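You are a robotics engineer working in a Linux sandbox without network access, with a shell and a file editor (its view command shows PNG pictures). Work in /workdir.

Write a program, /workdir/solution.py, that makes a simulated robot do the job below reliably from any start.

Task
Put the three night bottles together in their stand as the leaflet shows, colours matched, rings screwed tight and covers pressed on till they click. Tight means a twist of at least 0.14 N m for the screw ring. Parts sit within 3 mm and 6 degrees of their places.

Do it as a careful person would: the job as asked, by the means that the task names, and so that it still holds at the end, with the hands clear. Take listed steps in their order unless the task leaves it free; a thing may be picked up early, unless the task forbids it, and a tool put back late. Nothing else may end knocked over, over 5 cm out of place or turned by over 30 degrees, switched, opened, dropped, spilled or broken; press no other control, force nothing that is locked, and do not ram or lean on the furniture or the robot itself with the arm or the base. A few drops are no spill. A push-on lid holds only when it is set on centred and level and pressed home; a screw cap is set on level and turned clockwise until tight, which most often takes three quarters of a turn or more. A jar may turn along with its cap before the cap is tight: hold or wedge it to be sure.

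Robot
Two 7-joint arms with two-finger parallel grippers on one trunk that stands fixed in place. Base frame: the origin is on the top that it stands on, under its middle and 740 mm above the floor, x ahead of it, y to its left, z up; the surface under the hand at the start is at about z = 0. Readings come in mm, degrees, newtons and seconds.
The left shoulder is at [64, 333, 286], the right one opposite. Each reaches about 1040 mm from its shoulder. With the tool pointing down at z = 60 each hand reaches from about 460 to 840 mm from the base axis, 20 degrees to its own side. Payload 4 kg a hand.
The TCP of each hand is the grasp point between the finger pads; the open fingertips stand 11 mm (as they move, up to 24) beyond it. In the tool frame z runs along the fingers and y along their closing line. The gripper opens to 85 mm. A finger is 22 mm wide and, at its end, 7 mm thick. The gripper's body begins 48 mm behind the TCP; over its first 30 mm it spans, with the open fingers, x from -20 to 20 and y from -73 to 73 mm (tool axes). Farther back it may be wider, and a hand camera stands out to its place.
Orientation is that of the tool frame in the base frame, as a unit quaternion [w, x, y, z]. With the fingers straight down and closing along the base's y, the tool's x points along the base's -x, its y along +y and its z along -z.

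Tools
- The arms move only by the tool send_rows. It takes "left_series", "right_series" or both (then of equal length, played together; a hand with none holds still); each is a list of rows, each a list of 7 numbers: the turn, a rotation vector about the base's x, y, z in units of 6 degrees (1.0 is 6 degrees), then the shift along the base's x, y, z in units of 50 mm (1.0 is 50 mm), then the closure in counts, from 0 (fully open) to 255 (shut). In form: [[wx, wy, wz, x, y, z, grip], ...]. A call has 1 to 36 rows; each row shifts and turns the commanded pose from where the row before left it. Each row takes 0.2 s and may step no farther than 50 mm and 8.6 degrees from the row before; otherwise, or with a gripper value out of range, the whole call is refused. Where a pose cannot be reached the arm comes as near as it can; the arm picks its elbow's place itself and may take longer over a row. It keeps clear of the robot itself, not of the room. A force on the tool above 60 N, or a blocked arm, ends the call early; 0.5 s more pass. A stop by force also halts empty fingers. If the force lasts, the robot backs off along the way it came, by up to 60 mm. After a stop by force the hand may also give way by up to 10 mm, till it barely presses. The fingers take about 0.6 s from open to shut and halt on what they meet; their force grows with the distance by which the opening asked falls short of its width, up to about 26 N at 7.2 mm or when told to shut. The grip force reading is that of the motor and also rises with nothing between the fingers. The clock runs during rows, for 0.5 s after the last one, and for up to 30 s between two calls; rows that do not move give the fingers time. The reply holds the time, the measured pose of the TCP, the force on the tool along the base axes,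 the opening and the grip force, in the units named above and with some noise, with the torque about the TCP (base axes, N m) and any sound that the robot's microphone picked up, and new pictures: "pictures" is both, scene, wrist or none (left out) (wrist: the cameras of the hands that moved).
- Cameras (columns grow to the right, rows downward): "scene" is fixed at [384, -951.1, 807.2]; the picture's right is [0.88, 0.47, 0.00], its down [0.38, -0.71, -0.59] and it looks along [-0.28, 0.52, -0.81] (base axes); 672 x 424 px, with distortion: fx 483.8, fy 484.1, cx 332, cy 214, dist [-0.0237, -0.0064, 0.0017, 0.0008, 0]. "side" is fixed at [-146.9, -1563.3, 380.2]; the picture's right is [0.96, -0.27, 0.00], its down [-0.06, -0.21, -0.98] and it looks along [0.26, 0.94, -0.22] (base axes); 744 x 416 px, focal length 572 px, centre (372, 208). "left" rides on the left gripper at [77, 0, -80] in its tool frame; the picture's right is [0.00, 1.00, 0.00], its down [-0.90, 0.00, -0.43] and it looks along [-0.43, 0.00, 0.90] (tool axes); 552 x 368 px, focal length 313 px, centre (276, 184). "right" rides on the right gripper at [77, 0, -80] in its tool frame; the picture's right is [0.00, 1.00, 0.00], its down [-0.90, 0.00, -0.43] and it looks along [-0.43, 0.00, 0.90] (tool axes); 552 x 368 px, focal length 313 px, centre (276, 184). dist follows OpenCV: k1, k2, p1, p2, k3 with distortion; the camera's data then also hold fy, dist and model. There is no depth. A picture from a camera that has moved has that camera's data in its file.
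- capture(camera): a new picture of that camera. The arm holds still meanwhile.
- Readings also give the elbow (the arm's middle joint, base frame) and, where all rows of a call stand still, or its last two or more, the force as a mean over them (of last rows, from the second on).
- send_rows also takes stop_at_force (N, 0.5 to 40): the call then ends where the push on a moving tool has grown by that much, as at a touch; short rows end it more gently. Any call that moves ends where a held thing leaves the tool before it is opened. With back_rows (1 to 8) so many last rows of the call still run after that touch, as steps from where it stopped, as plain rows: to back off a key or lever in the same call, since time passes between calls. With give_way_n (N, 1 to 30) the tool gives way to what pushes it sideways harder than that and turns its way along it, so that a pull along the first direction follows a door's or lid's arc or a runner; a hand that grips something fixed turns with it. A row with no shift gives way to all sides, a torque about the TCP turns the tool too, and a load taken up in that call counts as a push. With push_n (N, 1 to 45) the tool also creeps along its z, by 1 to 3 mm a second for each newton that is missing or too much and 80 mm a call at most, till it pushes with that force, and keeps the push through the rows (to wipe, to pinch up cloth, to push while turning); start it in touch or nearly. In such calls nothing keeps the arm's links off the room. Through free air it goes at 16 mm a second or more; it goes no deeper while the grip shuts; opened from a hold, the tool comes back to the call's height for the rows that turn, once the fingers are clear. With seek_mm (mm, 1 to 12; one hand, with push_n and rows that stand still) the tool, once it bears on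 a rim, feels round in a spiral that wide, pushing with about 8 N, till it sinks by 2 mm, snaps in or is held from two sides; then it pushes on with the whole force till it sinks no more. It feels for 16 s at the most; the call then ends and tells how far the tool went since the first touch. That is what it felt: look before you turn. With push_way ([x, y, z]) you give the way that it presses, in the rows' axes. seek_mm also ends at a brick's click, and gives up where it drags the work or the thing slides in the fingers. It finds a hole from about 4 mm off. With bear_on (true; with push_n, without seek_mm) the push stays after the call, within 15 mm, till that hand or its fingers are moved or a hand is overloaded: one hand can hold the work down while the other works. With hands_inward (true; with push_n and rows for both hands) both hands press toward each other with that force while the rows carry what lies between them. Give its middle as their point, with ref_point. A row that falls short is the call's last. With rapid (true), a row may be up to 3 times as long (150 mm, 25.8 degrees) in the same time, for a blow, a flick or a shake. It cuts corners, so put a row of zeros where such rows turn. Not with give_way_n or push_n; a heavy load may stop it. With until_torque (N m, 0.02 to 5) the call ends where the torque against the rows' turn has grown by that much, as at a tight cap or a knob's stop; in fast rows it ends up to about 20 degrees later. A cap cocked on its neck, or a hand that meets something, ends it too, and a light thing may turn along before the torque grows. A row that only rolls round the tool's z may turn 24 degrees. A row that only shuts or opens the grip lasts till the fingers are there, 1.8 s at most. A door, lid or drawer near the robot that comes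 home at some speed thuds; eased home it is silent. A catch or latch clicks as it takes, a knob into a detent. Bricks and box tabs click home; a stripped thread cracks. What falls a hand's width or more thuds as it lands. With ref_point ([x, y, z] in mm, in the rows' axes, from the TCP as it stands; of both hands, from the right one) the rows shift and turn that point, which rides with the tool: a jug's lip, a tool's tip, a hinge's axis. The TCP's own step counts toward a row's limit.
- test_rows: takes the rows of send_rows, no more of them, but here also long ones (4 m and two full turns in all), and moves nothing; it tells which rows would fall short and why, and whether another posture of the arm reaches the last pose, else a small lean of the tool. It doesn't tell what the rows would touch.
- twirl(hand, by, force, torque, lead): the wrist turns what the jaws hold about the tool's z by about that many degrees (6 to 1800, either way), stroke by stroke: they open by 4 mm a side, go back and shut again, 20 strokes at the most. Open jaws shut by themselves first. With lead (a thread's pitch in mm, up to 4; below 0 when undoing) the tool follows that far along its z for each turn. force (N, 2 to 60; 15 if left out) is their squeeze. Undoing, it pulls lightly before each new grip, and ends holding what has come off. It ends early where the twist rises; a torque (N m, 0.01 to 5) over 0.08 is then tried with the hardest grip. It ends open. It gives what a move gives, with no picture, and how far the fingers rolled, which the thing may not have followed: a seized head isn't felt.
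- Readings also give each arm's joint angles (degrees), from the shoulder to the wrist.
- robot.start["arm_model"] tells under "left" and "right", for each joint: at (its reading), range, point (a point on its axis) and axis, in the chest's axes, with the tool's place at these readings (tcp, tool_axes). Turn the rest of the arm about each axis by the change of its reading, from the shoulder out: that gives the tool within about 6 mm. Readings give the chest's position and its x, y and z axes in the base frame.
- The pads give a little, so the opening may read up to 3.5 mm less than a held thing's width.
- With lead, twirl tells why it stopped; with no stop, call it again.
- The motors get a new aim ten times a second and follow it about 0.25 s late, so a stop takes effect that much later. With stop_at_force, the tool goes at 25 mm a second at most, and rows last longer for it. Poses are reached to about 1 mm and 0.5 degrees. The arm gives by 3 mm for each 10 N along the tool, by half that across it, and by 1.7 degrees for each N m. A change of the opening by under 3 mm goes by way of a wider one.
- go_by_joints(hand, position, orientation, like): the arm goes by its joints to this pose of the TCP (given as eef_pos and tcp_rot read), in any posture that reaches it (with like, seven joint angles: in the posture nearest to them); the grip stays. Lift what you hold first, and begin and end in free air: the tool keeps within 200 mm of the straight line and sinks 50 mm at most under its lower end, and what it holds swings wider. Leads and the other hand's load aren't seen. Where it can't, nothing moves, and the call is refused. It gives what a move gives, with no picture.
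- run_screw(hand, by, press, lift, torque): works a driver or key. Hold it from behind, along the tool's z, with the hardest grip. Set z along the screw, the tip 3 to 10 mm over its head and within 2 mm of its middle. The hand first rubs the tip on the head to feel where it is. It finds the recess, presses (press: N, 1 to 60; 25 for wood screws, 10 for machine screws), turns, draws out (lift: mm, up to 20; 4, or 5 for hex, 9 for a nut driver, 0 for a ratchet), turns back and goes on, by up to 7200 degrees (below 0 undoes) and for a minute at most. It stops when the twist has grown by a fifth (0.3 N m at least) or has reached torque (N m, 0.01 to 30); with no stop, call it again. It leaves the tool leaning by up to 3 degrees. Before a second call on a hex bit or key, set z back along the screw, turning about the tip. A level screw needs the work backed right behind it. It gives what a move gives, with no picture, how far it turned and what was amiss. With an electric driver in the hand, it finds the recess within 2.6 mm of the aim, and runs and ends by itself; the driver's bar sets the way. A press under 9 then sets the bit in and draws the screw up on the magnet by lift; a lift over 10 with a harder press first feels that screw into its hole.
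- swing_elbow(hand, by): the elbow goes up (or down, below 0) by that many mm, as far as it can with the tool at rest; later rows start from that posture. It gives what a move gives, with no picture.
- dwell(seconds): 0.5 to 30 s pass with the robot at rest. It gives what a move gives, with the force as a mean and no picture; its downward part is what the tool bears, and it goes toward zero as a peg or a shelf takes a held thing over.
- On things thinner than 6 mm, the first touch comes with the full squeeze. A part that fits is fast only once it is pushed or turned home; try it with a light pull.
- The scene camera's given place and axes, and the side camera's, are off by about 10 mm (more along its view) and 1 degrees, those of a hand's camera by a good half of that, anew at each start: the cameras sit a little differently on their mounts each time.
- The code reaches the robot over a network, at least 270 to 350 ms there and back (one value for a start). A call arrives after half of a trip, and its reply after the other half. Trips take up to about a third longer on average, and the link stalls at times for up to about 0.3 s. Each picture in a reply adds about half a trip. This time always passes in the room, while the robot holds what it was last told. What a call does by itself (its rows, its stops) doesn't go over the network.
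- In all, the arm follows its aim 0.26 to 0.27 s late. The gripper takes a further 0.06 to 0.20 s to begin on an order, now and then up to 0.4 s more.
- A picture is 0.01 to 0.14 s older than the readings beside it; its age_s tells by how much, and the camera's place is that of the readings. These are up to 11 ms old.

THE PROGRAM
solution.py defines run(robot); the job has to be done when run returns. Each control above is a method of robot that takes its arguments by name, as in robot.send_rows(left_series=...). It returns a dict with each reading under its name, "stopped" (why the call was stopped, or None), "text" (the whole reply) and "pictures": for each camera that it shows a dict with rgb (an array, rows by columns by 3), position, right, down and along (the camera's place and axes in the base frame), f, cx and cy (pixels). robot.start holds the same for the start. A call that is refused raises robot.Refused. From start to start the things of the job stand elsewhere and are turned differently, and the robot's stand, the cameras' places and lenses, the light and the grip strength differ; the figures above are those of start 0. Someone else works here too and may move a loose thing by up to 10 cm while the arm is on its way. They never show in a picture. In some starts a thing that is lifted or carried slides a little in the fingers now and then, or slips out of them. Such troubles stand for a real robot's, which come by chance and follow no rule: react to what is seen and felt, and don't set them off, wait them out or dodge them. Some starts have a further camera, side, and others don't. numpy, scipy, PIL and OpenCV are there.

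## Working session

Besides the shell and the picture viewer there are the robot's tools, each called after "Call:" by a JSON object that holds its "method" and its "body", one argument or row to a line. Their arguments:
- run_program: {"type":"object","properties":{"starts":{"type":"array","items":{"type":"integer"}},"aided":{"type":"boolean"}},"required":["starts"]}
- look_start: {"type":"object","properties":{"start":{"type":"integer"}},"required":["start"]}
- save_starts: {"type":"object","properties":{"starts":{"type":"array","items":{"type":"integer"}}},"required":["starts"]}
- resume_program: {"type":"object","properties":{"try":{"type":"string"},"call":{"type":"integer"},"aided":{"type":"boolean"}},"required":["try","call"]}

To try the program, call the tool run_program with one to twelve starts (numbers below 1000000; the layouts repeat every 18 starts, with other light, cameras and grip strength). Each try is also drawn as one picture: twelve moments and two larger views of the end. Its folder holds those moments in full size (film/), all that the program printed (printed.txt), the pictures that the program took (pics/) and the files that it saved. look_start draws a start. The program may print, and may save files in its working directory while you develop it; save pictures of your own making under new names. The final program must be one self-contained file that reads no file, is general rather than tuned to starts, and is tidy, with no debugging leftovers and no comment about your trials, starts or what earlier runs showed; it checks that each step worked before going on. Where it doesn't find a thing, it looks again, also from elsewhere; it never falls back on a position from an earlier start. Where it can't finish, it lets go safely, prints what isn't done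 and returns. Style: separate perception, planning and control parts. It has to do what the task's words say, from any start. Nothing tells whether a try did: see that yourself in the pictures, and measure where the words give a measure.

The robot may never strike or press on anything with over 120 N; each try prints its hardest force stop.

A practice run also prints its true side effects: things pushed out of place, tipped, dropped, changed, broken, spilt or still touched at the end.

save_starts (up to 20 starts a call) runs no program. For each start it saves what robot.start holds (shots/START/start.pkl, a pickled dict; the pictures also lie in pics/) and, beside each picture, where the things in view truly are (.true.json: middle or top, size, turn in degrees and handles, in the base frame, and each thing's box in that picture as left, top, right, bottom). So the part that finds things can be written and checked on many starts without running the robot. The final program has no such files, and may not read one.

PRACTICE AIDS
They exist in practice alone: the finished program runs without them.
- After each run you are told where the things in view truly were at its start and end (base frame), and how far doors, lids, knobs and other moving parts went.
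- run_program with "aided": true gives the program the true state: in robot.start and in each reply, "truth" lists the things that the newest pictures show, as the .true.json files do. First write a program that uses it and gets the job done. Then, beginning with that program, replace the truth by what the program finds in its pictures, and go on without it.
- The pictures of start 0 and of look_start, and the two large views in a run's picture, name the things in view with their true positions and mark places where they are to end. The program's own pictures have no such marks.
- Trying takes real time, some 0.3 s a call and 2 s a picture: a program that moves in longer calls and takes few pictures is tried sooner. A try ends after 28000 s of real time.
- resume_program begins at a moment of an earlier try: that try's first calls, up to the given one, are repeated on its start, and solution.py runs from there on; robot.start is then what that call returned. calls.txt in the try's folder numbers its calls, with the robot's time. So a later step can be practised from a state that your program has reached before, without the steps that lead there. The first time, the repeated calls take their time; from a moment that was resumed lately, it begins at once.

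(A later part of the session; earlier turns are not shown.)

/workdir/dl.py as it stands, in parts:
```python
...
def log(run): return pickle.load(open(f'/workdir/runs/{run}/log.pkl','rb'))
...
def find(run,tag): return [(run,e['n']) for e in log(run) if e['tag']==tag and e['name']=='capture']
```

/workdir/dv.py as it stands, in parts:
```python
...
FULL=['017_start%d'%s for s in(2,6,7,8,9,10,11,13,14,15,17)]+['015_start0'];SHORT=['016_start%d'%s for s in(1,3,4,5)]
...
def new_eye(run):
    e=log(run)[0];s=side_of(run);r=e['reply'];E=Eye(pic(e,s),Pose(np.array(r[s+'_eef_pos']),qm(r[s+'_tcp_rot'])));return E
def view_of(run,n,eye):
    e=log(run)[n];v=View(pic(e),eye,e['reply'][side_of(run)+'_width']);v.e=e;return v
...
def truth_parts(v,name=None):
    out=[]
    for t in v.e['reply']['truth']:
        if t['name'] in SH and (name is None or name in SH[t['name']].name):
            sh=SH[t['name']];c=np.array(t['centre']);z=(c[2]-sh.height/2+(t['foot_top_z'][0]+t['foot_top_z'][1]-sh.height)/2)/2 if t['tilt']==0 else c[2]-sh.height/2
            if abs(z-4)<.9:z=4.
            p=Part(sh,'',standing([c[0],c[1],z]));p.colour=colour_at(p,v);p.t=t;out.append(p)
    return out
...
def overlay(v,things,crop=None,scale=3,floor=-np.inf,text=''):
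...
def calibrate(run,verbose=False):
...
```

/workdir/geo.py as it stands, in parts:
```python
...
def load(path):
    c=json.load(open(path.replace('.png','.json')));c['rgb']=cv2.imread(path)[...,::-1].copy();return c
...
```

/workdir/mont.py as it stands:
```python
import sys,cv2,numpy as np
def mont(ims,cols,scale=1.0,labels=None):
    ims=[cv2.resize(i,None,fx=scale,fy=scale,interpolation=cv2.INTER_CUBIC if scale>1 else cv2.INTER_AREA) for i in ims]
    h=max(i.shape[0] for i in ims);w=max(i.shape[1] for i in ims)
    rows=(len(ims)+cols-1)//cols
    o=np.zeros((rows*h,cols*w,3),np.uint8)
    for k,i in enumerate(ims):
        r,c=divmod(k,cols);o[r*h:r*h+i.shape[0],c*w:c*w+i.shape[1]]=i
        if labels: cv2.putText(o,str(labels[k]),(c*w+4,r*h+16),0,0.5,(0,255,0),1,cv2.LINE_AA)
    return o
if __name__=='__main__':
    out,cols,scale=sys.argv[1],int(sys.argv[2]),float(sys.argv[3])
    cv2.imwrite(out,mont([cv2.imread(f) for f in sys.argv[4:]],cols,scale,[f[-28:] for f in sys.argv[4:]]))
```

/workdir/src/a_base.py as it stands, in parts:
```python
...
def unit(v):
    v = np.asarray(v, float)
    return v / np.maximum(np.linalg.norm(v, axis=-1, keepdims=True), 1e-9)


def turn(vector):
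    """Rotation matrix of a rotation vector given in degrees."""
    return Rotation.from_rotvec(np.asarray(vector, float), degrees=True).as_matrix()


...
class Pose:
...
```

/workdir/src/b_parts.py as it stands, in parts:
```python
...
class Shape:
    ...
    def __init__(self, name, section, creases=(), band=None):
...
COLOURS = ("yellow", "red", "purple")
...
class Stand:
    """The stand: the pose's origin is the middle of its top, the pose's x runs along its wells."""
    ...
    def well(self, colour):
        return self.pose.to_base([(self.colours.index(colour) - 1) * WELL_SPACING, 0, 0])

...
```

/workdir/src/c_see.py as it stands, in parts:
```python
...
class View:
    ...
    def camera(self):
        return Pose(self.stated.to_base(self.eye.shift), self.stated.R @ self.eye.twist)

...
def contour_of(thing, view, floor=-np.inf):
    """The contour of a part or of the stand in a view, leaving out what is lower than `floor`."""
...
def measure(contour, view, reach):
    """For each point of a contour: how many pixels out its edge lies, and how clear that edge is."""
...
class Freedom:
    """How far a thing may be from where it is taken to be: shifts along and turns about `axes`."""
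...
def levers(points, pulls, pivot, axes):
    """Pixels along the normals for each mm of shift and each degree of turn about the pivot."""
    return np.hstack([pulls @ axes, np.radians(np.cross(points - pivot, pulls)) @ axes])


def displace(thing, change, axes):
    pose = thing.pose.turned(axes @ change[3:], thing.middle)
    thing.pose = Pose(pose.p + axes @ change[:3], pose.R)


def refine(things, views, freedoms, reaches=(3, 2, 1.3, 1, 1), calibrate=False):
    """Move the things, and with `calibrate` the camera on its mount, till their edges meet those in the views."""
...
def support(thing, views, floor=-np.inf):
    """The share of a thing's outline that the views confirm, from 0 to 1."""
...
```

```bash
cd /workdir && cat solution.py devrobot.py dl.py dv.py
```

```text
import sys,time
sys.path.insert(0,'/workdir')
from devrobot import Logged
exec(''.join(open('/workdir/src/'+f).read() for f in('a_base.py','d_plan.py','e_control.py')))
np.set_printoptions(precision=1,suppress=True,linewidth=170)
STAGES=5
K={'bottle':('night bottle',84,37,4,26,105,8),'vent':('vent tube',78.5,20,5,19,87,38.5),'teat':('silicone teat',3.5,28,5,18,38,116),'ring':('screw ring',2,49,5,25,21,110),'cover':('teat cover',14,48,6,25,47,114)}
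def grasp(foot,kind,az,lean=25,zl=None,w=None,inset=None):
    _,zl0,w0,in0=K[kind][:4];zl=zl0 if zl is None else zl;w=w or w0;inset=in0 if inset is None else inset
    R=tool_axes(az,lean);return Pose(foot+zl*UP+inset*heading(az)-R@[11,0,finger_reach(w)],R)
def run(robot):
    rb=Logged(robot)
    try: main(rb)
    finally:
        rb.save();print('real',time.time()-rb.t0,'sim',rb.last['time'],'calls',len(rb.log))
def main(rb):
    things=[]
    def absorb():
        for nm in set(t['name'] for t in rb.last.get('truth',[])):
            seen=[t for t in rb.last['truth'] if t['name']==nm];mine=[m for m in things if m['name']==nm];N=1 if 'stand' in nm else 3
            free=list(mine);rest=[]
            for t in seen:
                c=np.array(t['centre']);m=min(free,key=lambda m:np.linalg.norm(c-m['centre']),default=None)
                if m is not None and np.linalg.norm(c-m['centre'])<6: free=[f for f in free if f is not m];m.update(t)
                else:rest.append(t)
            for t in rest:
                if len([m for m in things if m['name']==nm])<N: things.append(dict(t,done=False));continue
                c=np.array(t['centre']);held=[f for f in free if f.get('held')]
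                m=held[0] if held else min(free,key=lambda m:np.linalg.norm(c-m['centre']));free=[f for f in free if f is not m]
                if not m.get('held'): rb.note('MOVED',nm,m['centre'],'->',t['centre'],t['tilt']);print(len(rb.log)-1,'moved',nm,m['centre'],t['centre'],t['tilt'])
                m.update(t)
    def pic(A,tag):
        rb.tag=tag;A.picture();absorb()
    foot=lambda m:np.array([*m['centre'][:2],m['foot_top_z'][0]])
    absorb()
    arms={s:Arm(rb,s) for s in('left','right')}
    for A in arms.values():
        p=A.pose.p;A.move(Pose(np.array([min(p[0],330),p[1],max(p[2],310)]),A.pose.R))
    view=lambda y,az=0,x=300,z=330,lean=8:Pose(np.array([x,y,z],float),tool_axes(az,lean))
    for A in arms.values():
        A.swing(view(A.kinematics.shoulder[1]));pic(A,'home')
    stand=[m for m in things if 'stand' in m['name']][0]
    A=min(arms.values(),key=lambda a:gap(a.kinematics.shoulder,stand['centre']));B=[a for a in arms.values() if a is not A][0]
    kin=A.kinematics
    B.swing(view(B.kinematics.shoulder[1]*1.6,B.kinematics.outward([300,B.kinematics.shoulder[1]*1.6])))
    sy=stand['centre'][1]
    for y in(sy-300,sy+300,sy):
        A.swing(view(y));pic(A,'survey')
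    def wells():
        c=np.array([*stand['centre'][:2],0.]);return [c+k*88*heading(stand['yaw']) for k in(-1,0,1)]
    def world(skip=()):
        O=Obstacles()
        for a in arms.values():O.add_post(a.kinematics.shoulder,52,345)
        O.add_spheres(arm_spheres(B.kinematics,B.q,85));O.add_post((25,0),50,85);O.add_block((-20,0),0,180,60,105)
        O.add_block(stand['centre'],stand['yaw'],270,96,32)
        for m in things:
            if m is not stand and not any(m is s for s in skip):O.add_post(m['centre'],m['size'][0]/2 if 'teat'!=m['name'][-4:] else 12,m['foot_top_z'][1])
        xs=[m['centre'][0] for m in things if 'cover' in m['name'] and not m['done']]
        if xs:O.add_wall((max(xs)+60,0,0),(-.87,0,.5),230)
        O.add_wall((520,0,0),(-1,0,0))
        return O
    def room(P,w,O):
        q,m=kin.joints(P)
        return -99 if m<1.5 else O.clearance(arm_spheres(kin,q,w))
    def best(f,w,O,pref):
        sc=[(min(room(f(az),w,O),20)-.03*abs(wrap(az-pref)),az) for az in np.arange(-180,180,5.)]
        s,az=max(sc);rb.note('az',az,'score',round(s,1));return az
    def travel(P,z=250):
        if A.pose.p[2]<z-5:A.move(A.aim.lifted_to(z),step=45)
        A.swing(P.lifted_to(max(z,P.p[2])))
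    for nm,order in(('night bottle',(2,0,1)),('screw ring',(1,2,0)),('teat cover',(2,0,1))):
        for m,o in zip(sorted([m for m in things if m['name']==nm],key=lambda m:-m['centre'][1]),order):m['well']=o
    c=np.array([*stand['centre'][:2],32.]);out=kin.outward(c)
    for da,lean,dist in((-55,15,230),(0,25,170),(55,15,230),(0,-5,260)):
        R=tool_axes(out+da,lean);along=R@unit([-.43,0,.9]);d=R@unit([-.30,0,.95]);P=Pose(c-(dist+70)*d-R@[77,0,-80],R)
        rb.note('calib',P.p,kin.joints(P)[1],room(P,85,world()))
        if room(P,85,world())>15: A.swing(P);pic(A,'calib')
    for kind,(nm,zl,w,inset,r,h,zf) in list(K.items())[:STAGES]:
        for wi in range(3):
            for attempt in range(3):
                c=[m for m in things if m['name']==nm and not m['done'] and m.get('well',wi)==wi and m['tilt']<10 and m['foot_top_z'][0]>-5]
                if not c: print('none left',kind);break
                m=min(c,key=lambda m:gap(m['centre'],kin.shoulder))
                for k in range(3):
                    f0=foot(m);O=world([m]);az=best(lambda az:grasp(f0,kind,az),w+14,O,kin.outward(f0));G=grasp(f0,kind,az)
                    rb.tag=kind+' go';A.opening=w+14;travel(G);pic(A,kind+' high');
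                    if gap(foot(m),f0)>4:continue
                    A.move(G.raised(55));pic(A,kind+' above')
                    if gap(foot(m),f0)<=4:break
                rb.tag=kind+' down';A.move(G,step=5,stop_at_force=5)
                A.grip(SHUT);m['held']=True;pic(A,kind+' gripped');off=A.pose.to_local(foot(m));c0=A.pose.to_local(m['centre'])
                def held(tag):
                    pic(A,tag);d=A.pose.to_local(m['centre'])-c0;rb.note('inhand',d,m['tilt'])
                    if np.linalg.norm(d-m.get('d',0))>1.9 or A.width<10:print(len(rb.log)-1,tag,'slide',d,'tilt',m['tilt'],'w',A.width);m['d']=d
                    return A.width>10
                def lost():
                    A.grip(OPEN);travel(view(A.pose.p[1]),330);pic(A,'lost');A.swing(view(sy));pic(A,'lost');m['held']=False
                    print('  lost',m['centre'],m['tilt'],m['foot_top_z']);A.opening=OPEN
                rb.tag=kind+' lift';A.move(A.pose.lifted_to(250 if h>60 else 215),step=25)
                if not held(kind+' lifted'):lost();continue
                W=wells()[wi];stack=[t for t in things if t['done'] and gap(t['centre'],W)<10];O=world(stack+[m]);T=at_height(W,zf)
                if kind=='ring':
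                    out=kin.outward(W);ok=[a for a in np.arange(out-45,out+46,5) if min(room(grasp(at_height(W,z),kind,a,zl=12,w=43,inset=2),58,O) for z in(102,108))>3 and room(grasp(at_height(W,106),kind,a),60,O)>3]
                    az=max(ok);rb.note('stroke',min(ok),max(ok))
                else: az=best(lambda az:grasp(T,kind,az),w+14,O,kin.outward(T))
                R=tool_axes(az,25);P=Pose(T-R@off,R)
                rb.tag=kind+' carry';travel(P,max(A.pose.p[2],P.p[2]+(95 if kind=='vent' else 60)))
                if not held(kind+' hover'):lost();continue
                W=wells()[wi];T=at_height(W,zf);cc=A.pose.to_local(m['centre']);P=Pose(T+h/2*UP-R@cc,R) if np.linalg.norm(cc-c0)>1.5 else Pose(T-R@off,R)
                up={'bottle':35,'vent':20,'teat':18,'ring':22,'cover':22}[kind]
                rb.tag=kind+' lower';A.move(P.raised(up),step=25)
                if not held(kind+' near'):lost();continue
                A.move(P.raised(-3),step=3,stop_at_force=4);rb.note('rel',A.pose.p-P.p)
                if kind=='cover':
                    h1='snap' in A.text;A.move(A.aim,A.aim,A.aim,push_n=14,push_way=DOWN);print('snap',h1,'snap' in A.text,end='; ')
                if kind=='ring':
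                    A.move(A.aim,A.aim,A.aim,push_n=8,push_way=DOWN)
                    span=max(ok)-min(ok);n=int(span/8.3)+1;arc=np.linspace(0,span,n+1);G=P;z0=A.pose.p[2];rb.note('seated',z0-P.p[2]+zf)
                    for st in range(9):
                        way=[G.lifted_to(A.aim.p[2]).turned([0,0,-a],W) for a in arc[1:]]
                        rb.tag=f'screw{st}';stop=A.move(*way,push_n=8 if st==0 else 30,push_way=DOWN,until_torque=.35)
                        if st in(0,2) or stop:pic(A,'screwed');rb.note('ring',m['foot_top_z'],m['yaw'],m['tilt'],A.pose.azimuth)
                        if stop:break
                        G=grasp(at_height(W,zf+A.pose.p[2]-P.p[2]),kind,max(ok),zl=14.5,w=43,inset=2)
                        if st:G=G.lifted_to(A.pose.p[2]+1.5)
                        rb.tag='back';A.move(A.aim.lifted_to(A.pose.p[2]),58.,*[G.turned([0,0,-a],W) for a in arc[-2::-1]]);A.settle();A.grip(SHUT)
                    print('ring',st,bool(stop),m['foot_top_z'],round(z0-P.p[2]+zf,1),end='; ')
                else:pic(A,kind+' placed')
                rb.tag=kind+' release';A.move(A.aim.lifted_to(A.pose.p[2]),w+14.,A.pose.raised(55),step=20);pic(A,kind+' check');m['held']=False;m['done']=True
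                if gap(m['centre'],W)>1.6 or m['tilt']>2 or (abs(foot(m)[2]-zf)>1.6 and kind!='ring'):print(len(rb.log)-1,'BAD',kind,foot(m)-T,m['tilt'])
                break
    travel(view(sy),330);pic(A,'end')
"""Development wrapper: logs every call with its readings and truth."""
import cv2,pickle,time,numpy as np
class Logged:
    def __init__(s,robot):
        s._r=robot;s.start=robot.start;s.Refused=robot.Refused;s.log=[];s.tag='start';s.t0=time.time();s.last=robot.start
        s._keep('start',{},robot.start);s.f=open('trace.txt','w')
    def _keep(s,name,kw,r):
        d={k:v for k,v in r.items() if k!='pictures'}
        d['cams']={k:{a:(b if a!='rgb' else cv2.imencode('.png',np.asarray(b))[1]) for a,b in v.items()} for k,v in r.get('pictures',{}).items()}
        s.log.append(dict(n=len(s.log),name=name,kw=kw,reply=d,tag=s.tag,real=time.time()-s.t0));s.last=r
    def note(s,*a):
        print('   #',*a,file=s.f,flush=True)
    def __getattr__(s,name):
        def call(**kw):
            try:r=getattr(s._r,name)(**kw)
            except s.Refused as e:
                s.note('REFUSED',name,e);raise
            if name=='capture':r={**{k:v for k,v in s.last.items() if k not in('text','stopped')},**r}
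            s._keep(name,kw,r)
            if name=='capture':
                print(f"{len(s.log)-1} pic {s.tag}",file=s.f,flush=True);return r
            side=kw.get('hand') or kw.get('camera') or ('left' if 'left_series' in kw else 'right')
            if side not in('left','right'):side='right'
            opt={k:v for k,v in kw.items() if not k.endswith('series') and k not in('hand','position','orientation','like','camera','push_way')}
            ex=[l for l in r['text'].split('\n') if l and not l.startswith(('left_','right_','time:','chest','pictures','stopped in')) and 'joints allow' not in l]
            print(f"{len(s.log)-1} [{r['time']:.0f}s/{time.time()-s.t0:.0f}] {s.tag} {name[:4]} {opt or ''} p={r[side+'_eef_pos']} F={r[side+'_wrist_force']} w={r[side+'_width']} {r['stopped'] or ''} {' | '.join(ex)[:300]}",file=s.f,flush=True)
            return r
        return call
    def save(s):
        pickle.dump(s.log,open('log.pkl','wb'))
import pickle,cv2,numpy as np,functools
@functools.lru_cache(40)
def log(run): return pickle.load(open(f'/workdir/runs/{run}/log.pkl','rb'))
def pic(e,cam=None):
    cams=e['reply']['cams'];c=dict(cams[cam] if cam else next(iter(cams.values())));c['rgb']=cv2.imdecode(c['rgb'],1);return c
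def bgr(e,cam=None): return pic(e,cam)['rgb'][...,::-1].copy()
def sheet(items,cols=4,scale=.8,out='view/a.png'):
    from mont import mont
    ims=[bgr(log(r)[n]) for r,n in items];cv2.imwrite(out,mont(ims,cols,scale,[f"{r[-7:]} {n} {log(r)[n]['tag']}" for r,n in items]))
def find(run,tag): return [(run,e['n']) for e in log(run) if e['tag']==tag and e['name']=='capture']
"""Development helpers for perception on logged runs."""
import glob,os,time
from dl import *
from mont import mont
exec(compile(''.join(open(f).read() for f in sorted(glob.glob('/workdir/src/[a-d]*.py'))),'core','exec'))
np.set_printoptions(precision=2,suppress=True,linewidth=190,sign=' ')
FULL=['017_start%d'%s for s in(2,6,7,8,9,10,11,13,14,15,17)]+['015_start0'];SHORT=['016_start%d'%s for s in(1,3,4,5)]
SH={'night bottle':BOTTLE,'vent tube':VENT,'silicone teat':TEAT,'screw ring':RING,'teat cover':COVER}
qm=lambda q:Rotation.from_quat([*q[1:],q[0]]).as_matrix()
def side_of(run): return 'left' if int(run.split('start')[1])%18==7 else 'right'
def new_eye(run):
    e=log(run)[0];s=side_of(run);r=e['reply'];E=Eye(pic(e,s),Pose(np.array(r[s+'_eef_pos']),qm(r[s+'_tcp_rot'])));return E
def view_of(run,n,eye):
    e=log(run)[n];v=View(pic(e),eye,e['reply'][side_of(run)+'_width']);v.e=e;return v
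def colour_at(part,v):
    if part.shape is VENT:return 'teal'
    if part.shape is TEAT:return 'white'
    best=[]
    for c in COLOURS:
        P=part.pose.to_base([[r*np.cos(a),r*np.sin(a),z] for a in np.arange(0,6.28,.3) for r,z in {'bottle':[(26,62)],'ring':[(19,20),(23,6)],'cover':[(15,40),(20,25)],'well':[(33,0),(30,0),(36,0)]}[part.shape.name]])
        u=np.clip(v.project(P).astype(int),0,v.size-1);best.append(v.masks[c][u[:,1],u[:,0]].sum())
    return COLOURS[int(np.argmax(best))]
def truth_parts(v,name=None):
    out=[]
    for t in v.e['reply']['truth']:
        if t['name'] in SH and (name is None or name in SH[t['name']].name):
            sh=SH[t['name']];c=np.array(t['centre']);z=(c[2]-sh.height/2+(t['foot_top_z'][0]+t['foot_top_z'][1]-sh.height)/2)/2 if t['tilt']==0 else c[2]-sh.height/2
            if abs(z-4)<.9:z=4.
            p=Part(sh,'',standing([c[0],c[1],z]));p.colour=colour_at(p,v);p.t=t;out.append(p)
    return out
def truth_stand(v):
    t=[t for t in v.e['reply']['truth'] if 'stand' in t['name']]
    return Stand(COLOURS,Pose(np.array([*t[0]['centre'][:2],32.]),turn([0,0,t[0]['yaw']]))) if t else None
def overlay(v,things,crop=None,scale=3,floor=-np.inf,text=''):
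    im=bgr(v.e);im=np.clip((im/255.)**.75*270,0,255).astype(np.uint8);im=cv2.resize(im,None,fx=scale,fy=scale,interpolation=cv2.INTER_CUBIC);allp=[]
    for t in things:
        c=contour_of(t,v,floor);allp.append(c.pixels)
        for p,s in zip(c.pixels,c.signs):cv2.circle(im,tuple(np.rint(((p+.5)*scale-.5)*16).astype(int)),14,(0,255,0) if s else (0,0,255),-1,cv2.LINE_AA,4)
    if crop:
        P=np.vstack(allp);m=(P.min(0)+P.max(0))/2 if len(P) else v.size/2;m=np.clip(m,crop/2,v.size-crop/2);x,y=((m-crop/2)*scale).astype(int);im=im[y:y+int(crop*scale),x:x+int(crop*scale)].copy()
    cv2.putText(im,text,(3,14),0,.5,(0,255,255),1,cv2.LINE_AA)
    return im
def calibrate(run,verbose=False):
    E=new_eye(run);ns=[n for _,n in find(run,'survey')+find(run,'calib')]
    E.balance(pic(log(run)[ns[2]]));V=[view_of(run,n,E) for n in ns];S=truth_stand(V[-1]);S0=copy(S)
    for v in V[2:]:
        pose,sc=track(S,[v],Freedom((15,15,0),(0,0,2)));v.own=pose
    # first step from per-view offsets
    refine([S],V[2:],[Freedom((5,5,0),(0,0,2))],reaches=(8,6,4,3,2,1.3,1,1),calibrate=True)
    if verbose:print(run,'shift',E.shift,'twist',Rotation.from_matrix(E.twist).as_rotvec(degrees=True),'stand err',S.pose.p-S0.pose.p,turn_between(S0.pose.R,S.pose.R)[2].round(2),'sup',[round(support(S,[v]),2) for v in V[2:]])
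    return E,S,V
```

```bash
cd /workdir && cat > t_cal.py <<'E'
from dv import *
for run in FULL+SHORT:
    E,S,V=calibrate(run,True)
    c=V[0].e['reply']['cams'];c=next(iter(c.values()));print('    ',{k:v for k,v in c.items() if k in('f','fy','cx','cy','dist','age_s')},len(V))
E
time python3 t_cal.py
```

```text
017_start2 shift [ 2.01  5.56 -6.89] twist [-0.4   0.81 -0.74] stand err [-0.52  0.    0.  ] 0.2 sup [np.float64(0.77), np.float64(0.78), np.float64(0.73), np.float64(0.78)]
     {'f': 312.8, 'cx': 276.0, 'cy': 184.0, 'age_s': 0.045} 6
017_start6 shift [-1.9  -0.18 -2.75] twist [ 0.35 -0.22  0.14] stand err [ 0.17 -0.51  0.  ] -0.31 sup [np.float64(0.71), np.float64(0.72), np.float64(0.72), np.float64(0.77)]
     {'f': 312.8, 'cx': 276.0, 'cy': 184.0, 'age_s': 0.048} 6
017_start7 shift [-3.98 -1.74 -8.93] twist [-0.11  0.11  0.87] stand err [-0.9  -1.14  0.  ] -0.42 sup [np.float64(0.68), np.float64(0.72), np.float64(0.72), np.float64(0.74), np.float64(0.78)]
     {'f': 312.8, 'cx': 276.0, 'cy': 184.0, 'age_s': 0.046} 7
017_start8 shift [-1.38  2.02 -4.86] twist [-0.3  -0.16 -0.68] stand err [ 0.41  0.08  0.  ] 0.12 sup [np.float64(0.76), np.float64(0.74), np.float64(0.73), np.float64(0.72)]
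     {'f': 312.8, 'cx': 276.0, 'cy': 184.0, 'age_s': 0.048} 6
017_start9 shift [ -1.07   3.98 -17.31] twist [-0.26  0.15  0.25] stand err [-0.25  0.01  0.  ] 0.01 sup [np.float64(0.79), np.float64(0.78), np.float64(0.71), np.float64(0.8)]
     {'f': 312.8, 'cx': 276.0, 'cy': 184.0, 'age_s': 0.028} 6
017_start10 shift [-1.5   2.26  0.17] twist [-0.39 -0.03  0.16] stand err [ 0.97  0.04  0.  ] -0.31 sup [np.float64(0.78), np.float64(0.77), np.float64(0.71), np.float64(0.76)]
     {'f': 312.8, 'cx': 276.0, 'cy': 184.0, 'age_s': 0.079} 6
017_start11 shift [ 0.56  1.16 -1.11] twist [-0.   -0.12  0.88] stand err [-0.08  1.18  0.  ] 0.01 sup [np.float64(0.69), np.float64(0.69), np.float64(0.71), np.float64(0.69)]
     {'f': 312.8, 'cx': 276.0, 'cy': 184.0, 'age_s': 0.041} 6
017_start13 shift [ 3.41 -2.15  6.97] twist [ 0.46 -0.07 -0.17] stand err [ 0.15 -0.99  0.  ] 0.52 sup [np.float64(0.79), np.float64(0.77), np.float64(0.7), np.float64(0.74)]
     {'f': 312.8, 'cx': 276.0, 'cy': 184.0, 'age_s': 0.025} 6
017_start14 shift [  3.04  -0.76 -11.2 ] twist [ 0.06 -0.7  -0.55] stand err [ 0.29  0.07  0.  ] 0.44 sup [np.float64(0.74), np.float64(0.73), np.float64(0.72), np.float64(0.78)]
     {'f': 312.8, 'cx': 276.0, 'cy': 184.0, 'age_s': 0.047} 6
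017_start15 shift [ -0.89  -0.18 -13.74] twist [ 0.01  0.52  0.28] stand err [-0.65  1.26  0.  ] -0.23 sup [np.float64(0.63), np.float64(0.71), np.float64(0.68), np.float64(0.68)]
     {'f': 312.8, 'cx': 276.0, 'cy': 184.0, 'age_s': 0.04} 6
017_start17 shift [-5.51  1.33  3.12] twist [-0.14 -0.13 -0.57] stand err [-1.03  0.51  0.  ] -0.21 sup [np.float64(0.67), np.float64(0.72), np.float64(0.68), np.float64(0.76)]
     {'f': 312.8, 'cx': 276.0, 'cy': 184.0, 'age_s': 0.101} 6
015_start0 shift [-1.1   1.61 -8.  ] twist [ 0.22  0.39  0.34] stand err [-0.16 -1.09  0.  ] 0.56 sup [np.float64(0.71), np.float64(0.75), np.float64(0.7), np.float64(0.76)]
     {'f': 312.8, 'cx': 276.0, 'cy': 184.0, 'age_s': 0.046} 6
016_start1 shift [-2.14  5.31  2.53] twist [-0.47  0.29 -0.38] stand err [-0.73  0.72  0.  ] 0.32 sup [np.float64(0.79), np.float64(0.76), np.float64(0.72), np.float64(0.75)]
     {'f': 312.8, 'cx': 276.0, 'cy': 184.0, 'age_s': 0.042} 6
016_start3 shift [-0.35 -4.73 -1.16] twist [-0.13  0.11  0.37] stand err [-0.17  0.93  0.  ] 0.25 sup [np.float64(0.79), np.float64(0.75), np.float64(0.73), np.float64(0.78)]
     {'f': 312.8, 'cx': 276.0, 'cy': 184.0, 'age_s': 0.098} 6
016_start4 shift [-5.96  0.27 12.3 ] twist [ 0.06  0.27  0.08] stand err [ 0.46 -0.37  0.  ] -0.5 sup [np.float64(0.65), np.float64(0.65), np.float64(0.66), np.float64(0.66)]
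     {'f': 312.8, 'cx': 276.0, 'cy': 184.0, 'age_s': 0.025} 6
016_start5 shift [-5.84 -1.33 -2.86] twist [ 0.19  0.36 -0.41] stand err [ 0.71  0.73  0.  ] -0.29 sup [np.float64(0.73), np.float64(0.73), np.float64(0.71), np.float64(0.72)]
     {'f': 312.8, 'cx': 276.0, 'cy': 184.0, 'age_s': 0.033} 6
real	0m29.930s
user	0m31.310s
sys	0m1.155s
```

```bash
cd /workdir && python3 - <<'E'
from dl import *
L=log('017_start9')
print([(e['n'],e['tag']) for e in L if e['name']=='capture'][:60])
e=L[find('017_start9','ring above')[0][1]]
for t in e['reply']['truth']: print(t)
E
```

```text
[(4, 'home'), (6, 'home'), (9, 'survey'), (11, 'survey'), (13, 'survey'), (15, 'calib'), (17, 'calib'), (19, 'calib'), (22, 'bottle high'), (24, 'bottle above'), (27, 'bottle gripped'), (29, 'bottle lifted'), (31, 'bottle hover'), (33, 'bottle near'), (35, 'bottle placed'), (37, 'bottle check'), (40, 'bottle high'), (42, 'bottle above'), (45, 'bottle gripped'), (47, 'bottle lifted'), (49, 'bottle hover'), (51, 'bottle near'), (53, 'bottle placed'), (55, 'bottle check'), (58, 'bottle high'), (60, 'bottle above'), (63, 'bottle gripped'), (65, 'bottle lifted'), (67, 'bottle hover'), (69, 'bottle near'), (71, 'bottle placed'), (73, 'bottle check'), (76, 'vent high'), (78, 'vent above'), (81, 'vent gripped'), (83, 'vent lifted'), (85, 'vent hover'), (87, 'vent near'), (89, 'vent placed'), (91, 'vent check'), (94, 'vent high'), (96, 'vent above'), (99, 'vent gripped'), (101, 'vent lifted'), (103, 'vent hover'), (105, 'vent near'), (107, 'vent placed'), (109, 'vent check'), (112, 'vent high'), (114, 'vent above'), (117, 'vent gripped'), (119, 'vent lifted'), (121, 'vent hover'), (123, 'vent near'), (125, 'vent placed'), (127, 'vent check'), (130, 'teat high'), (132, 'teat above'), (135, 'teat gripped'),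 (137, 'teat lifted')]
{'name': 'bottle stand', 'centre': [177.0, -338.0, 16.0], 'size': [270.0, 96.0, 32.0], 'yaw': -86.0, 'tilt': 0, 'foot_top_z': [0.0, 32.0]}
{'name': 'night bottle', 'centre': [171.0, -250.0, 61.0], 'size': [52.0, 52.0, 105.0], 'yaw': -129.0, 'tilt': 0, 'foot_top_z': [8.0, 113.0]}
{'name': 'vent tube', 'centre': [183.0, -426.0, 82.0], 'size': [38.0, 38.0, 87.0], 'yaw': 166.0, 'tilt': 0, 'foot_top_z': [38.0, 125.0]}
{'name': 'silicone teat', 'centre': [171.0, -251.0, 135.0], 'size': [37.0, 35.0, 38.0], 'yaw': 52.0, 'tilt': 0, 'foot_top_z': [116.0, 154.0]}
{'name': 'night bottle', 'centre': [177.0, -338.0, 61.0], 'size': [52.0, 52.0, 105.0], 'yaw': -159.0, 'tilt': 0, 'foot_top_z': [8.0, 113.0]}
{'name': 'vent tube', 'centre': [178.0, -338.0, 82.0], 'size': [38.0, 38.0, 87.0], 'yaw': -154.0, 'tilt': 0, 'foot_top_z': [38.0, 125.0]}
{'name': 'silicone teat', 'centre': [178.0, -338.0, 135.0], 'size': [37.0, 35.0, 38.0], 'yaw': 11.0, 'tilt': 0, 'foot_top_z': [116.0, 154.0]}
{'name': 'night bottle', 'centre': [183.0, -425.0, 61.0], 'size': [52.0, 52.0, 105.0], 'yaw': 156.0, 'tilt': 0, 'foot_top_z': [8.0, 113.0]}
{'name': 'vent tube', 'centre': [171.0, -250.0, 82.0], 'size': [38.0, 38.0, 87.0], 'yaw': -104.0, 'tilt': 0, 'foot_top_z': [38.0, 125.0]}
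{'name': 'silicone teat', 'centre': [183.0, -426.0, 135.0], 'size': [37.0, 35.0, 38.0], 'yaw': -29.0, 'tilt': 0, 'foot_top_z': [116.0, 154.0]}
{'name': 'screw ring', 'centre': [205.0, -707.0, 14.0], 'size': [49.0, 49.0, 20.0], 'yaw': 92.0, 'tilt': 0, 'foot_top_z': [4.0, 25.0]}
{'name': 'teat cover', 'centre': [278.0, -629.0, 28.0], 'size': [50.0, 50.0, 47.0], 'yaw': 92.0, 'tilt': 0, 'foot_top_z': [4.0, 51.0]}
{'name': 'screw ring', 'centre': [201.0, -555.0, 14.0], 'size': [49.0, 49.0, 20.0], 'yaw': 92.0, 'tilt': 0, 'foot_top_z': [4.0, 25.0]}
{'name': 'teat cover', 'centre': [280.0, -705.0, 28.0], 'size': [50.0, 50.0, 47.0], 'yaw': 92.0, 'tilt': 0, 'foot_top_z': [4.0, 51.0]}
{'name': 'screw ring', 'centre': [203.0, -631.0, 14.0], 'size': [49.0, 49.0, 20.0], 'yaw': 92.0, 'tilt': 0, 'foot_top_z': [4.0, 25.0]}
{'name': 'teat cover', 'centre': [276.0, -553.0, 28.0], 'size': [50.0, 50.0, 47.0], 'yaw': 92.0, 'tilt': 0, 'foot_top_z': [4.0, 51.0]}
```

```bash
cd /workdir && cat > t_cal2.py <<'E'
from dv import *
# stand only, free focal length, k1, radii and height
def fit(run,free):
    E,S,V=calibrate(run);V=V[2:]
    L=log(run)
    V+= [view_of(run,n,E) for t in('bottle hover',) for _,n in find(run,t)[:1]]
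    V=V[:-1]
    ex=dict(f=0.,k1=0.,ri=0.,ro=0.,z=0.)
    for it in range(5):
        A=[];b=[];w=[]
        for v in V:
            c=contour_of(S,v);off,cl=measure(c,v,1.2)
            J=np.zeros((len(c),17));J[:,:6]=levers(c.points,c.pulls,S.middle,np.eye(3));J[:,6:12]=-levers(c.points,c.pulls,v.camera.p,v.camera.R)
            d=c.pixels-v.centre;J[:,12]=np.sum(d*c.normals,1)*.01;J[:,13]=np.sum(d*c.normals,1)*np.sum((d/v.focal)**2,1)*.01
            W=np.array([S.well(k) for k in COLOURS]);i=np.argmin(np.linalg.norm(c.points[:,None]-W,axis=2),1);rad=c.points-W[i];r=np.linalg.norm(rad[:,:2],axis=1);dr=np.sum(unit(rad)*c.pulls,1)
            J[:,14]=dr*(r<32.7);J[:,15]=dr*(r>32.7)
            A.append(J);b.append(off);w.append(cl/(1+(off/.7)**2)**2)
        A=np.vstack(A);b=np.concatenate(b);w=np.concatenate(w)
        sp=np.array([5,5,0,0,0,3,10,10,20,2,2,2,3*('f' in free),5*('k' in free),2*('r' in free),2*('r' in free),0])
        H=((A*sp).T*w)@(A*sp)+np.eye(17);x=np.linalg.solve(H,(A*sp).T@(w*b))*sp;sd=np.sqrt(np.diag(np.linalg.inv(H)))*sp*.4
        displace(S,x[:6],np.eye(3));E.shift=E.shift+E.twist@x[6:9];E.twist=E.twist@turn(x[9:12])
        for v in V:v.focal*=1+x[12]*.01;v.distortion[0]+=x[13]*.01
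        ex['f']+=x[12];ex['k1']+=x[13];ex['ri']+=x[14];ex['ro']+=x[15]
        import dv
        dv.WELL.__init__('well',[(31+ex['ri'],0),(34.5+ex['ro'],0),(34.5+ex['ro'],.05),(31+ex['ri'],.05)])
    print(run,free,E.shift,Rotation.from_matrix(E.twist).as_rotvec(degrees=True),{k:round(v,2) for k,v in ex.items()},'rms',np.sqrt(np.sum(w*b*b)/w.sum()).round(3),'sd',sd[[8,12,13]])
    dv.WELL.__init__('well',[(31,0),(34.5,0),(34.5,.05),(31,.05)])
for run in FULL[:8]:
    for free in('r','rf','rfk'):fit(run,free)
E
time python3 t_cal2.py 2>&1 | sed 's/np.float64//g'
```

```text
017_start2 r [ 1.99  5.77 -4.58] [-0.31  0.81 -0.72] {'f': (0.0), 'k1': (0.0), 'ri': (-0.95), 'ro': (-0.69), 'z': 0.0} rms 0.203 sd [ 0.06  0.    0.  ]
017_start2 rf [ 2.01  5.77 -4.61] [-0.31  0.8  -0.72] {'f': (0.01), 'k1': (0.0), 'ri': (-0.95), 'ro': (-0.69), 'z': 0.0} rms 0.204 sd [ 0.27  0.11  0.  ]
017_start2 rfk [ 1.99  5.73 -4.22] [-0.31  0.81 -0.72] {'f': (-0.09), 'k1': (-0.25), 'ri': (-0.95), 'ro': (-0.69), 'z': 0.0} rms 0.202 sd [ 0.39  0.13  0.19]
017_start6 r [-1.8   0.06 -0.6 ] [ 0.44 -0.25  0.31] {'f': (0.0), 'k1': (0.0), 'ri': (-0.93), 'ro': (-0.73), 'z': 0.0} rms 0.228 sd [ 0.06  0.    0.  ]
017_start6 rf [-1.8   0.06 -0.58] [ 0.43 -0.25  0.31] {'f': (-0.01), 'k1': (0.0), 'ri': (-0.93), 'ro': (-0.72), 'z': 0.0} rms 0.229 sd [ 0.29  0.12  0.  ]
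017_start6 rfk [-1.79  0.   -0.18] [ 0.42 -0.25  0.31] {'f': (-0.11), 'k1': (-0.29), 'ri': (-0.93), 'ro': (-0.73), 'z': 0.0} rms 0.229 sd [ 0.41  0.14  0.21]
017_start7 r [-2.42 -3.32 -5.93] [-0.36 -0.12  0.47] {'f': (0.0), 'k1': (0.0), 'ri': (-1.01), 'ro': (-0.7), 'z': 0.0} rms 0.231 sd [ 0.07  0.    0.  ]
017_start7 rf [-2.54 -3.19 -6.72] [-0.33 -0.09  0.46] {'f': (0.3), 'k1': (0.0), 'ri': (-1.01), 'ro': (-0.7), 'z': 0.0} rms 0.229 sd [ 0.23  0.08  0.  ]
017_start7 rfk [-2.52 -3.22 -6.64] [-0.34 -0.1   0.45] {'f': (0.29), 'k1': (-0.1), 'ri': (-1.01), 'ro': (-0.7), 'z': 0.0} rms 0.231 sd [ 0.33  0.1   0.22]
017_start8 r [-1.46  1.91 -2.83] [-0.27 -0.17 -0.55] {'f': (0.0), 'k1': (0.0), 'ri': (-0.95), 'ro': (-0.71), 'z': 0.0} rms 0.219 sd [ 0.06  0.    0.  ]
017_start8 rf [-1.43  1.97 -3.26] [-0.26 -0.18 -0.55] {'f': (0.18), 'k1': (0.0), 'ri': (-0.94), 'ro': (-0.72), 'z': 0.0} rms 0.219 sd [ 0.28  0.11  0.  ]
017_start8 rfk [-1.46  2.01 -3.53] [-0.25 -0.18 -0.55] {'f': (0.26), 'k1': (0.16), 'ri': (-0.95), 'ro': (-0.72), 'z': 0.0} rms 0.219 sd [ 0.4   0.13  0.2 ]
017_start9 r [ -0.96   4.12 -14.89] [-0.18  0.16  0.17] {'f': (0.0), 'k1': (0.0), 'ri': (-1.03), 'ro': (-0.62), 'z': 0.0} rms 0.205 sd [ 0.06  0.    0.  ]
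017_start9 rf [ -0.98   4.12 -14.99] [-0.18  0.16  0.16] {'f': (0.04), 'k1': (0.0), 'ri': (-1.03), 'ro': (-0.62), 'z': 0.0} rms 0.205 sd [ 0.31  0.12  0.  ]
017_start9 rfk [ -0.97   4.07 -14.52] [-0.19  0.16  0.16] {'f': (-0.09), 'k1': (-0.3), 'ri': (-1.03), 'ro': (-0.62), 'z': 0.0} rms 0.205 sd [ 0.44  0.14  0.23]
017_start10 r [-0.99  2.49  2.45] [-0.3  -0.09  0.04] {'f': (0.0), 'k1': (0.0), 'ri': (-0.94), 'ro': (-0.72), 'z': 0.0} rms 0.192 sd [ 0.05  0.    0.  ]
017_start10 rf [-1.02  2.55  1.98] [-0.29 -0.08  0.03] {'f': (0.2), 'k1': (0.0), 'ri': (-0.94), 'ro': (-0.72), 'z': 0.0} rms 0.192 sd [ 0.24  0.1   0.  ]
017_start10 rfk [-1.04  2.61  1.39] [-0.27 -0.08  0.03] {'f': (0.35), 'k1': (0.4), 'ri': (-0.95), 'ro': (-0.72), 'z': 0.0} rms 0.189 sd [ 0.36  0.12  0.18]
017_start11 r [ 1.4   1.02  1.04] [ 0.01 -0.2   0.52] {'f': (0.0), 'k1': (0.0), 'ri': (-0.94), 'ro': (-0.75), 'z': 0.0} rms 0.228 sd [ 0.06  0.    0.  ]
017_start11 rf [ 1.41  1.    1.13] [ 0.   -0.2   0.52] {'f': (-0.03), 'k1': (0.0), 'ri': (-0.93), 'ro': (-0.75), 'z': 0.0} rms 0.228 sd [ 0.25  0.1   0.  ]
017_start11 rfk [ 1.41  1.01  1.25] [ 0.   -0.2   0.52] {'f': (-0.06), 'k1': (-0.13), 'ri': (-0.94), 'ro': (-0.75), 'z': 0.0} rms 0.228 sd [ 0.38  0.13  0.21]
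017_start13 r [ 3.93 -2.42  9.16] [ 0.46 -0.17 -0.13] {'f': (0.0), 'k1': (0.0), 'ri': (-0.99), 'ro': (-0.66), 'z': 0.0} rms 0.189 sd [ 0.05  0.    0.  ]
017_start13 rf [ 3.94 -2.46  9.59] [ 0.45 -0.18 -0.13] {'f': (-0.18), 'k1': (0.0), 'ri': (-0.99), 'ro': (-0.66), 'z': 0.0} rms 0.188 sd [ 0.24  0.1   0.  ]
017_start13 rfk [ 3.92 -2.51 10.08] [ 0.44 -0.17 -0.12] {'f': (-0.31), 'k1': (-0.36), 'ri': (-0.99), 'ro': (-0.65), 'z': 0.0} rms 0.187 sd [ 0.34  0.12  0.18]
real	0m41.477s
user	0m50.796s
sys	0m1.092s
```

```bash
cd /workdir && sed -i 's/WELL = Shape("well", .*/WELL = Shape("well", [(30.05, 0), (33.8, 0), (33.8, 0.05), (30.05, 0.05)])/' src/b_parts.py && cat >> dv.py <<'E'
def cal(run):
    f=f'/workdir/view/cal_{run}.pkl'
    if not os.path.exists(f):
        E,S,V=calibrate(run);pickle.dump((E.shift,E.twist,E.green,S.pose.p,S.pose.R),open(f,'wb'))
    E=new_eye(run);E.shift,E.twist,E.green,p,R=pickle.load(open(f,'rb'));return E,Stand(COLOURS,Pose(p,R))
def nearest_part(v,name):
    P=truth_parts(v,name);return min(P,key=lambda p:gap(p.pose.p,v.tool.p)) if P else None
E
cat > t_ov.py <<'E'
from dv import *
import sys
ims=[]
for run in('017_start9','017_start10'):
    E,S=cal(run)
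    for kind,crop in(('bottle',200),('vent',160),('teat',120),('ring',160),('cover',160)):
        v=view_of(run,find(run,kind+' above')[0][1],E);p=nearest_part(v,kind);p0=p.pose.p
        fl=85 if kind=='vent' else -np.inf
        refine([p],[v],[Freedom((3,3,0),floor=fl)])
        print(run,kind,p.colour,p.pose.p-p0,support(p,[v],fl))
        ims.append(cv2.resize(overlay(v,[p],crop,3,fl),(400,400)))
cv2.imwrite('view/a.png',mont(ims,5,1))
E
python3 t_ov.py
```

```text
017_start9 bottle yellow [ 0.17 -2.67  0.  ] 0.6483830792751388
017_start9 vent teal [-0.79 -1.69  0.  ] 0.6524585860621251
017_start9 teat white [ 0.79  1.49  0.  ] 0.7225879137791148
017_start9 ring yellow [ 1.    0.31  0.  ] 0.730555475477356
017_start9 cover yellow [ 0.32  0.76  0.  ] 0.5664773061511645
017_start10 bottle yellow [ 0.25 -2.21  0.  ] 0.6044681739971589
017_start10 vent teal [ 0.09 -1.27  0.  ] 0.6604461547513676
017_start10 teat white [ 1.02  0.23  0.  ] 0.7505164352477043
017_start10 ring yellow [ 0.28 -0.48  0.  ] 0.721227880535881
017_start10 cover yellow [ 0.6  -0.15  0.  ] 0.569193641286666
```

View /workdir/view/a.png

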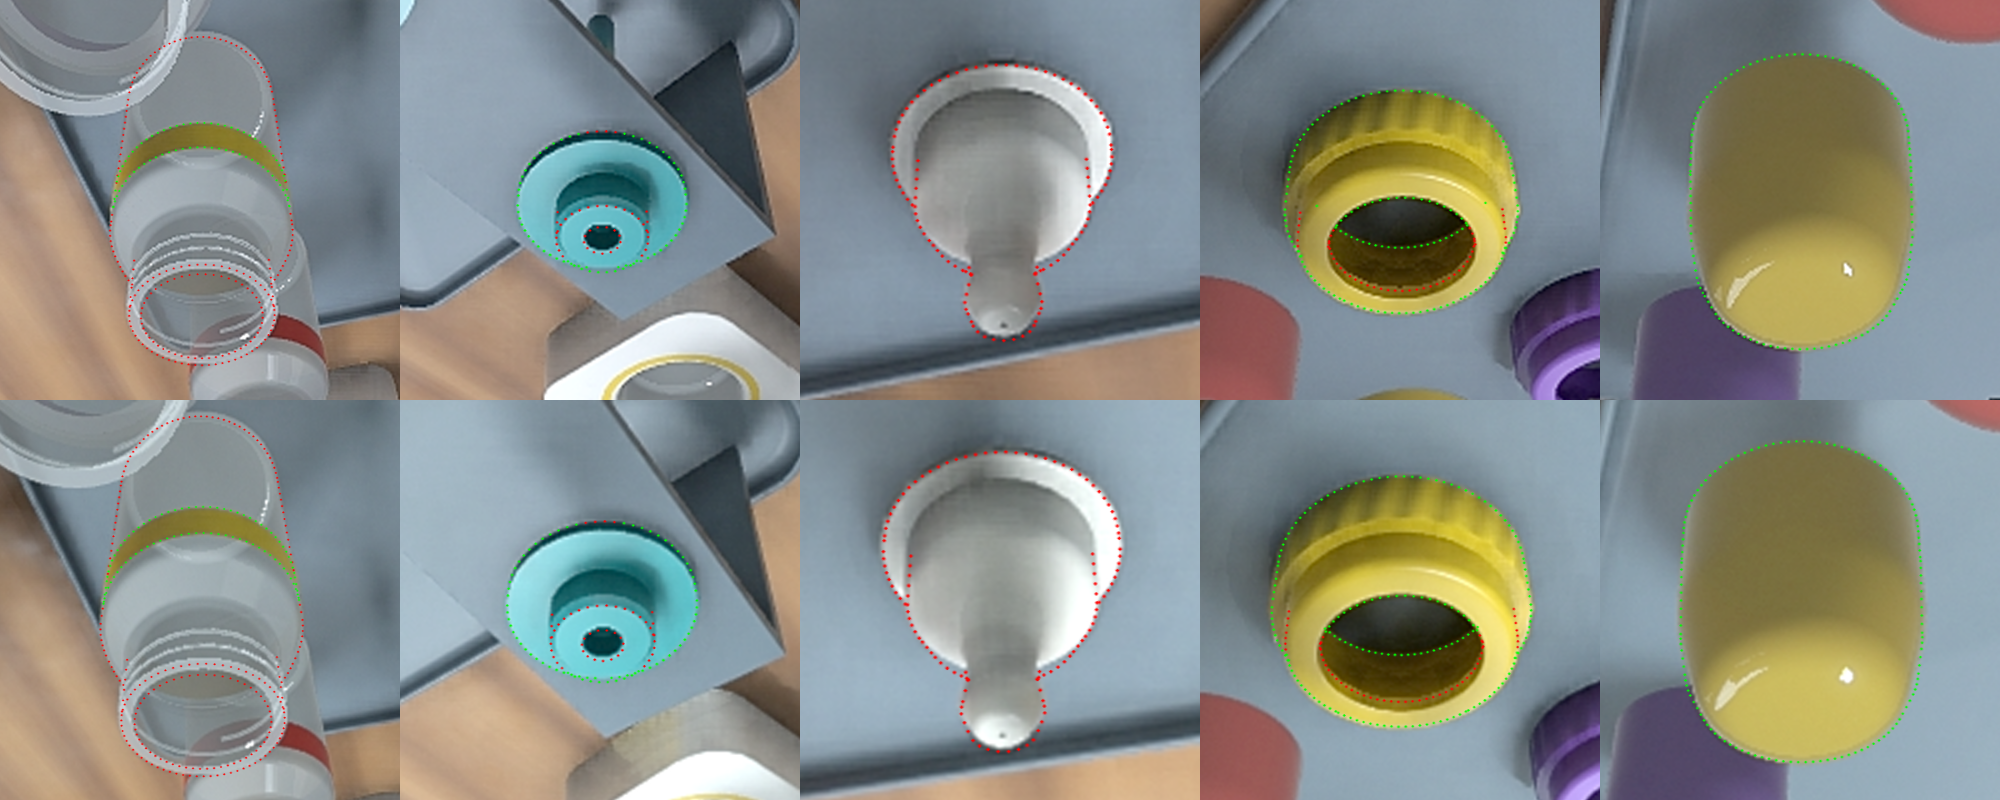

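```bash
cd /workdir && cat > t_tune.py <<'E'
from dv import *
import dv,sys
name=sys.argv[1];shape={s.name:s for s in(BOTTLE,VENT,TEAT,RING,COVER)}[name]
runs=FULL[:11]
data=[];inst={}
for run in runs:
    E,S=cal(run)
    tags={'bottle':['bottle high','bottle above','bottle check','survey'],'vent':['vent high','vent above','vent check'],'teat':['teat high','teat above','teat check'],'ring':['ring high','ring above','cover above'],'cover':['cover high','cover above','ring above','cover check']}[name]
    for tg in tags:
        for _,n in find(run,tg)[:3:2]:
            v=view_of(run,n,E);v.e={k:x for k,x in v.e.items()}
            for p in truth_parts(v,name):
                if p.t['tilt']>0 or np.linalg.norm(p.middle-v.camera.p)>330:continue
                z=p.pose.p[2]
                if name=='ring' and z>10:continue
                if name=='teat' and z>10 and tg!='teat check':continue
                if name=='cover' and z>10 and abs(z-113.5)>1:continue
                fl={'bottle':33 if z>6 else -9,'vent':85 if z<20 else 113}.get(name,-np.inf)
                if len(contour_of(p,v,fl))<25:continue
                key=(run,tuple(p.t['centre']));i=inst.setdefault(key,len(inst));data.append((i,p,v,fl,0 if z<20 and not(name=='bottle' and z>6) else 1))
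print(len(data),len(inst))
off=np.zeros((len(inst),2));zoff=np.zeros(2);sec0=shape.section.copy()
for it,reach in enumerate((2.5,2,1.5,1.2,1,1,1,1)):
    N=len(shape.section);M=2*N+2*len(inst)+2;H=np.zeros((M,M));g=np.zeros(M);ss=[];seen=np.zeros(N)
    for i,p0,v,fl,lev in data:
        p=copy(p0);p.pose=Pose(p0.pose.p+[*off[i],zoff[lev]],p0.pose.R)
        c=contour_of(p,v,fl)
        if len(c)<10:continue
        o,cl=measure(c,v,reach);w=cl/(1+(o/(.6*reach))**2)**2*np.where(c.signs==0,.6,1)
        loc=c.points-p.pose.p;rz=np.column_stack([np.hypot(loc[:,0],loc[:,1]),loc[:,2]]);rad=unit(loc*[1,1,0])
        t=np.clip(np.einsum('ijk,jk->ij',rz[:,None]-shape.section,shape.sides)/np.sum(shape.sides**2,1),0,1)
        d=np.linalg.norm(rz[:,None]-shape.section-t[...,None]*shape.sides,axis=2);k=d.argmin(1);t=t[np.arange(len(k)),k]
        J=np.zeros((len(c),M));ar=np.arange(len(c));pr=np.sum(rad*c.pulls,1);pz=c.pulls[:,2]
        for kk,tt in((k,1-t),((k+1)%N,t)):
            J[ar,2*kk]+=tt*pr;J[ar,2*kk+1]+=tt*pz;np.add.at(seen,kk,tt*w)
        J[:,2*N+2*i:2*N+2*i+2]=c.pulls[:,:2];J[:,M-2+lev]=pz
        H+=(J.T*w)@J*.3;g+=J.T@(w*o)*.3;ss.append(np.mean(cl*np.exp(-(o/1.2)**4)))
    pri=np.r_[np.ones(2*N)*float(sys.argv[2]) if len(sys.argv)>2 else np.ones(2*N)*10,np.ones(2*len(inst))*60,1e5,30.]
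    for j,(r,z) in enumerate(sec0):
        if r==0:pri[2*j]=1e7
        if z==0:pri[2*j+1]=1e7
    cur=np.r_[(shape.section-sec0).ravel(),off.ravel(),zoff]
    x=np.linalg.solve(H+np.diag(pri),g-pri*cur)
    shape.__init__(name,shape.section+x[:2*N].reshape(-1,2),shape.creases,shape.band);off+=x[2*N:-2].reshape(-1,2);zoff+=x[-2:]
    print(it,'sup',np.mean(ss).round(3),'off mean',off.mean(0),'sd',off.std(0),'z',zoff)
print([(float(round(r,1)),float(round(z,1))) for r,z in shape.section]);print(seen.round())
E
(python3 t_tune.py bottle > view/o1.txt & python3 t_tune.py ring > view/o2.txt; wait; cat view/o1.txt view/o2.txt)
```

```text
127 65
0 sup 0.379 off mean [ 0.02 -0.01] sd [ 0.11  0.1 ] z [ 0.   -0.04]
1 sup 0.462 off mean [ 0.03 -0.01] sd [ 0.13  0.13] z [ 0.   -0.07]
2 sup 0.498 off mean [ 0.02 -0.01] sd [ 0.11  0.1 ] z [ 0.   -0.09]
3 sup 0.499 off mean [ 0.02 -0.01] sd [ 0.07  0.07] z [ 0.   -0.08]
4 sup 0.49 off mean [ 0.01 -0.01] sd [ 0.05  0.04] z [ 0.   -0.06]
5 sup 0.479 off mean [ 0.01 -0.01] sd [ 0.04  0.03] z [ 0.   -0.04]
6 sup 0.475 off mean [ 0.01 -0.01] sd [ 0.04  0.03] z [ 0.   -0.03]
7 sup 0.474 off mean [ 0.01 -0.01] sd [ 0.04  0.03] z [ 0.   -0.03]
[(-0.0, 0.0), (23.0, 0.0), (26.0, 3.0), (25.6, 57.1), (25.6, 68.9), (25.6, 74.0), (23.9, 78.9), (18.4, 84.0), (18.7, 104.9), (15.6, 104.8), (15.5, 84.0), (0.0, 84.0)]
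[   0.    1.  329.  854.  648.  211.  121.   81.  995.  791.    0.    0.]
71 32
0 sup 0.511 off mean [ 0.02  0.  ] sd [ 0.13  0.12] z [ 0.  0.]
1 sup 0.578 off mean [ 0.02 -0.01] sd [ 0.15  0.14] z [ 0.  0.]
2 sup 0.595 off mean [ 0.01 -0.01] sd [ 0.13  0.12] z [ 0.  0.]
3 sup 0.587 off mean [ 0.01 -0.01] sd [ 0.09  0.09] z [ 0.  0.]
4 sup 0.571 off mean [ 0.01 -0.  ] sd [ 0.07  0.07] z [ 0.  0.]
5 sup 0.561 off mean [ 0.01 -0.  ] sd [ 0.06  0.06] z [ 0.  0.]
6 sup 0.555 off mean [ 0. -0.] sd [ 0.05  0.05] z [ 0.  0.]
7 sup 0.554 off mean [ 0. -0.] sd [ 0.05  0.05] z [ 0.  0.]
[(20.0, -0.0), (24.2, 0.0), (24.5, 11.3), (21.3, 11.5), (21.3, 19.1), (20.0, 20.7), (14.9, 20.4), (15.0, 17.6), (20.0, 18.0)]
[ 150.  526.  446.   25.  509.  320.  402.  225.    0.]
```

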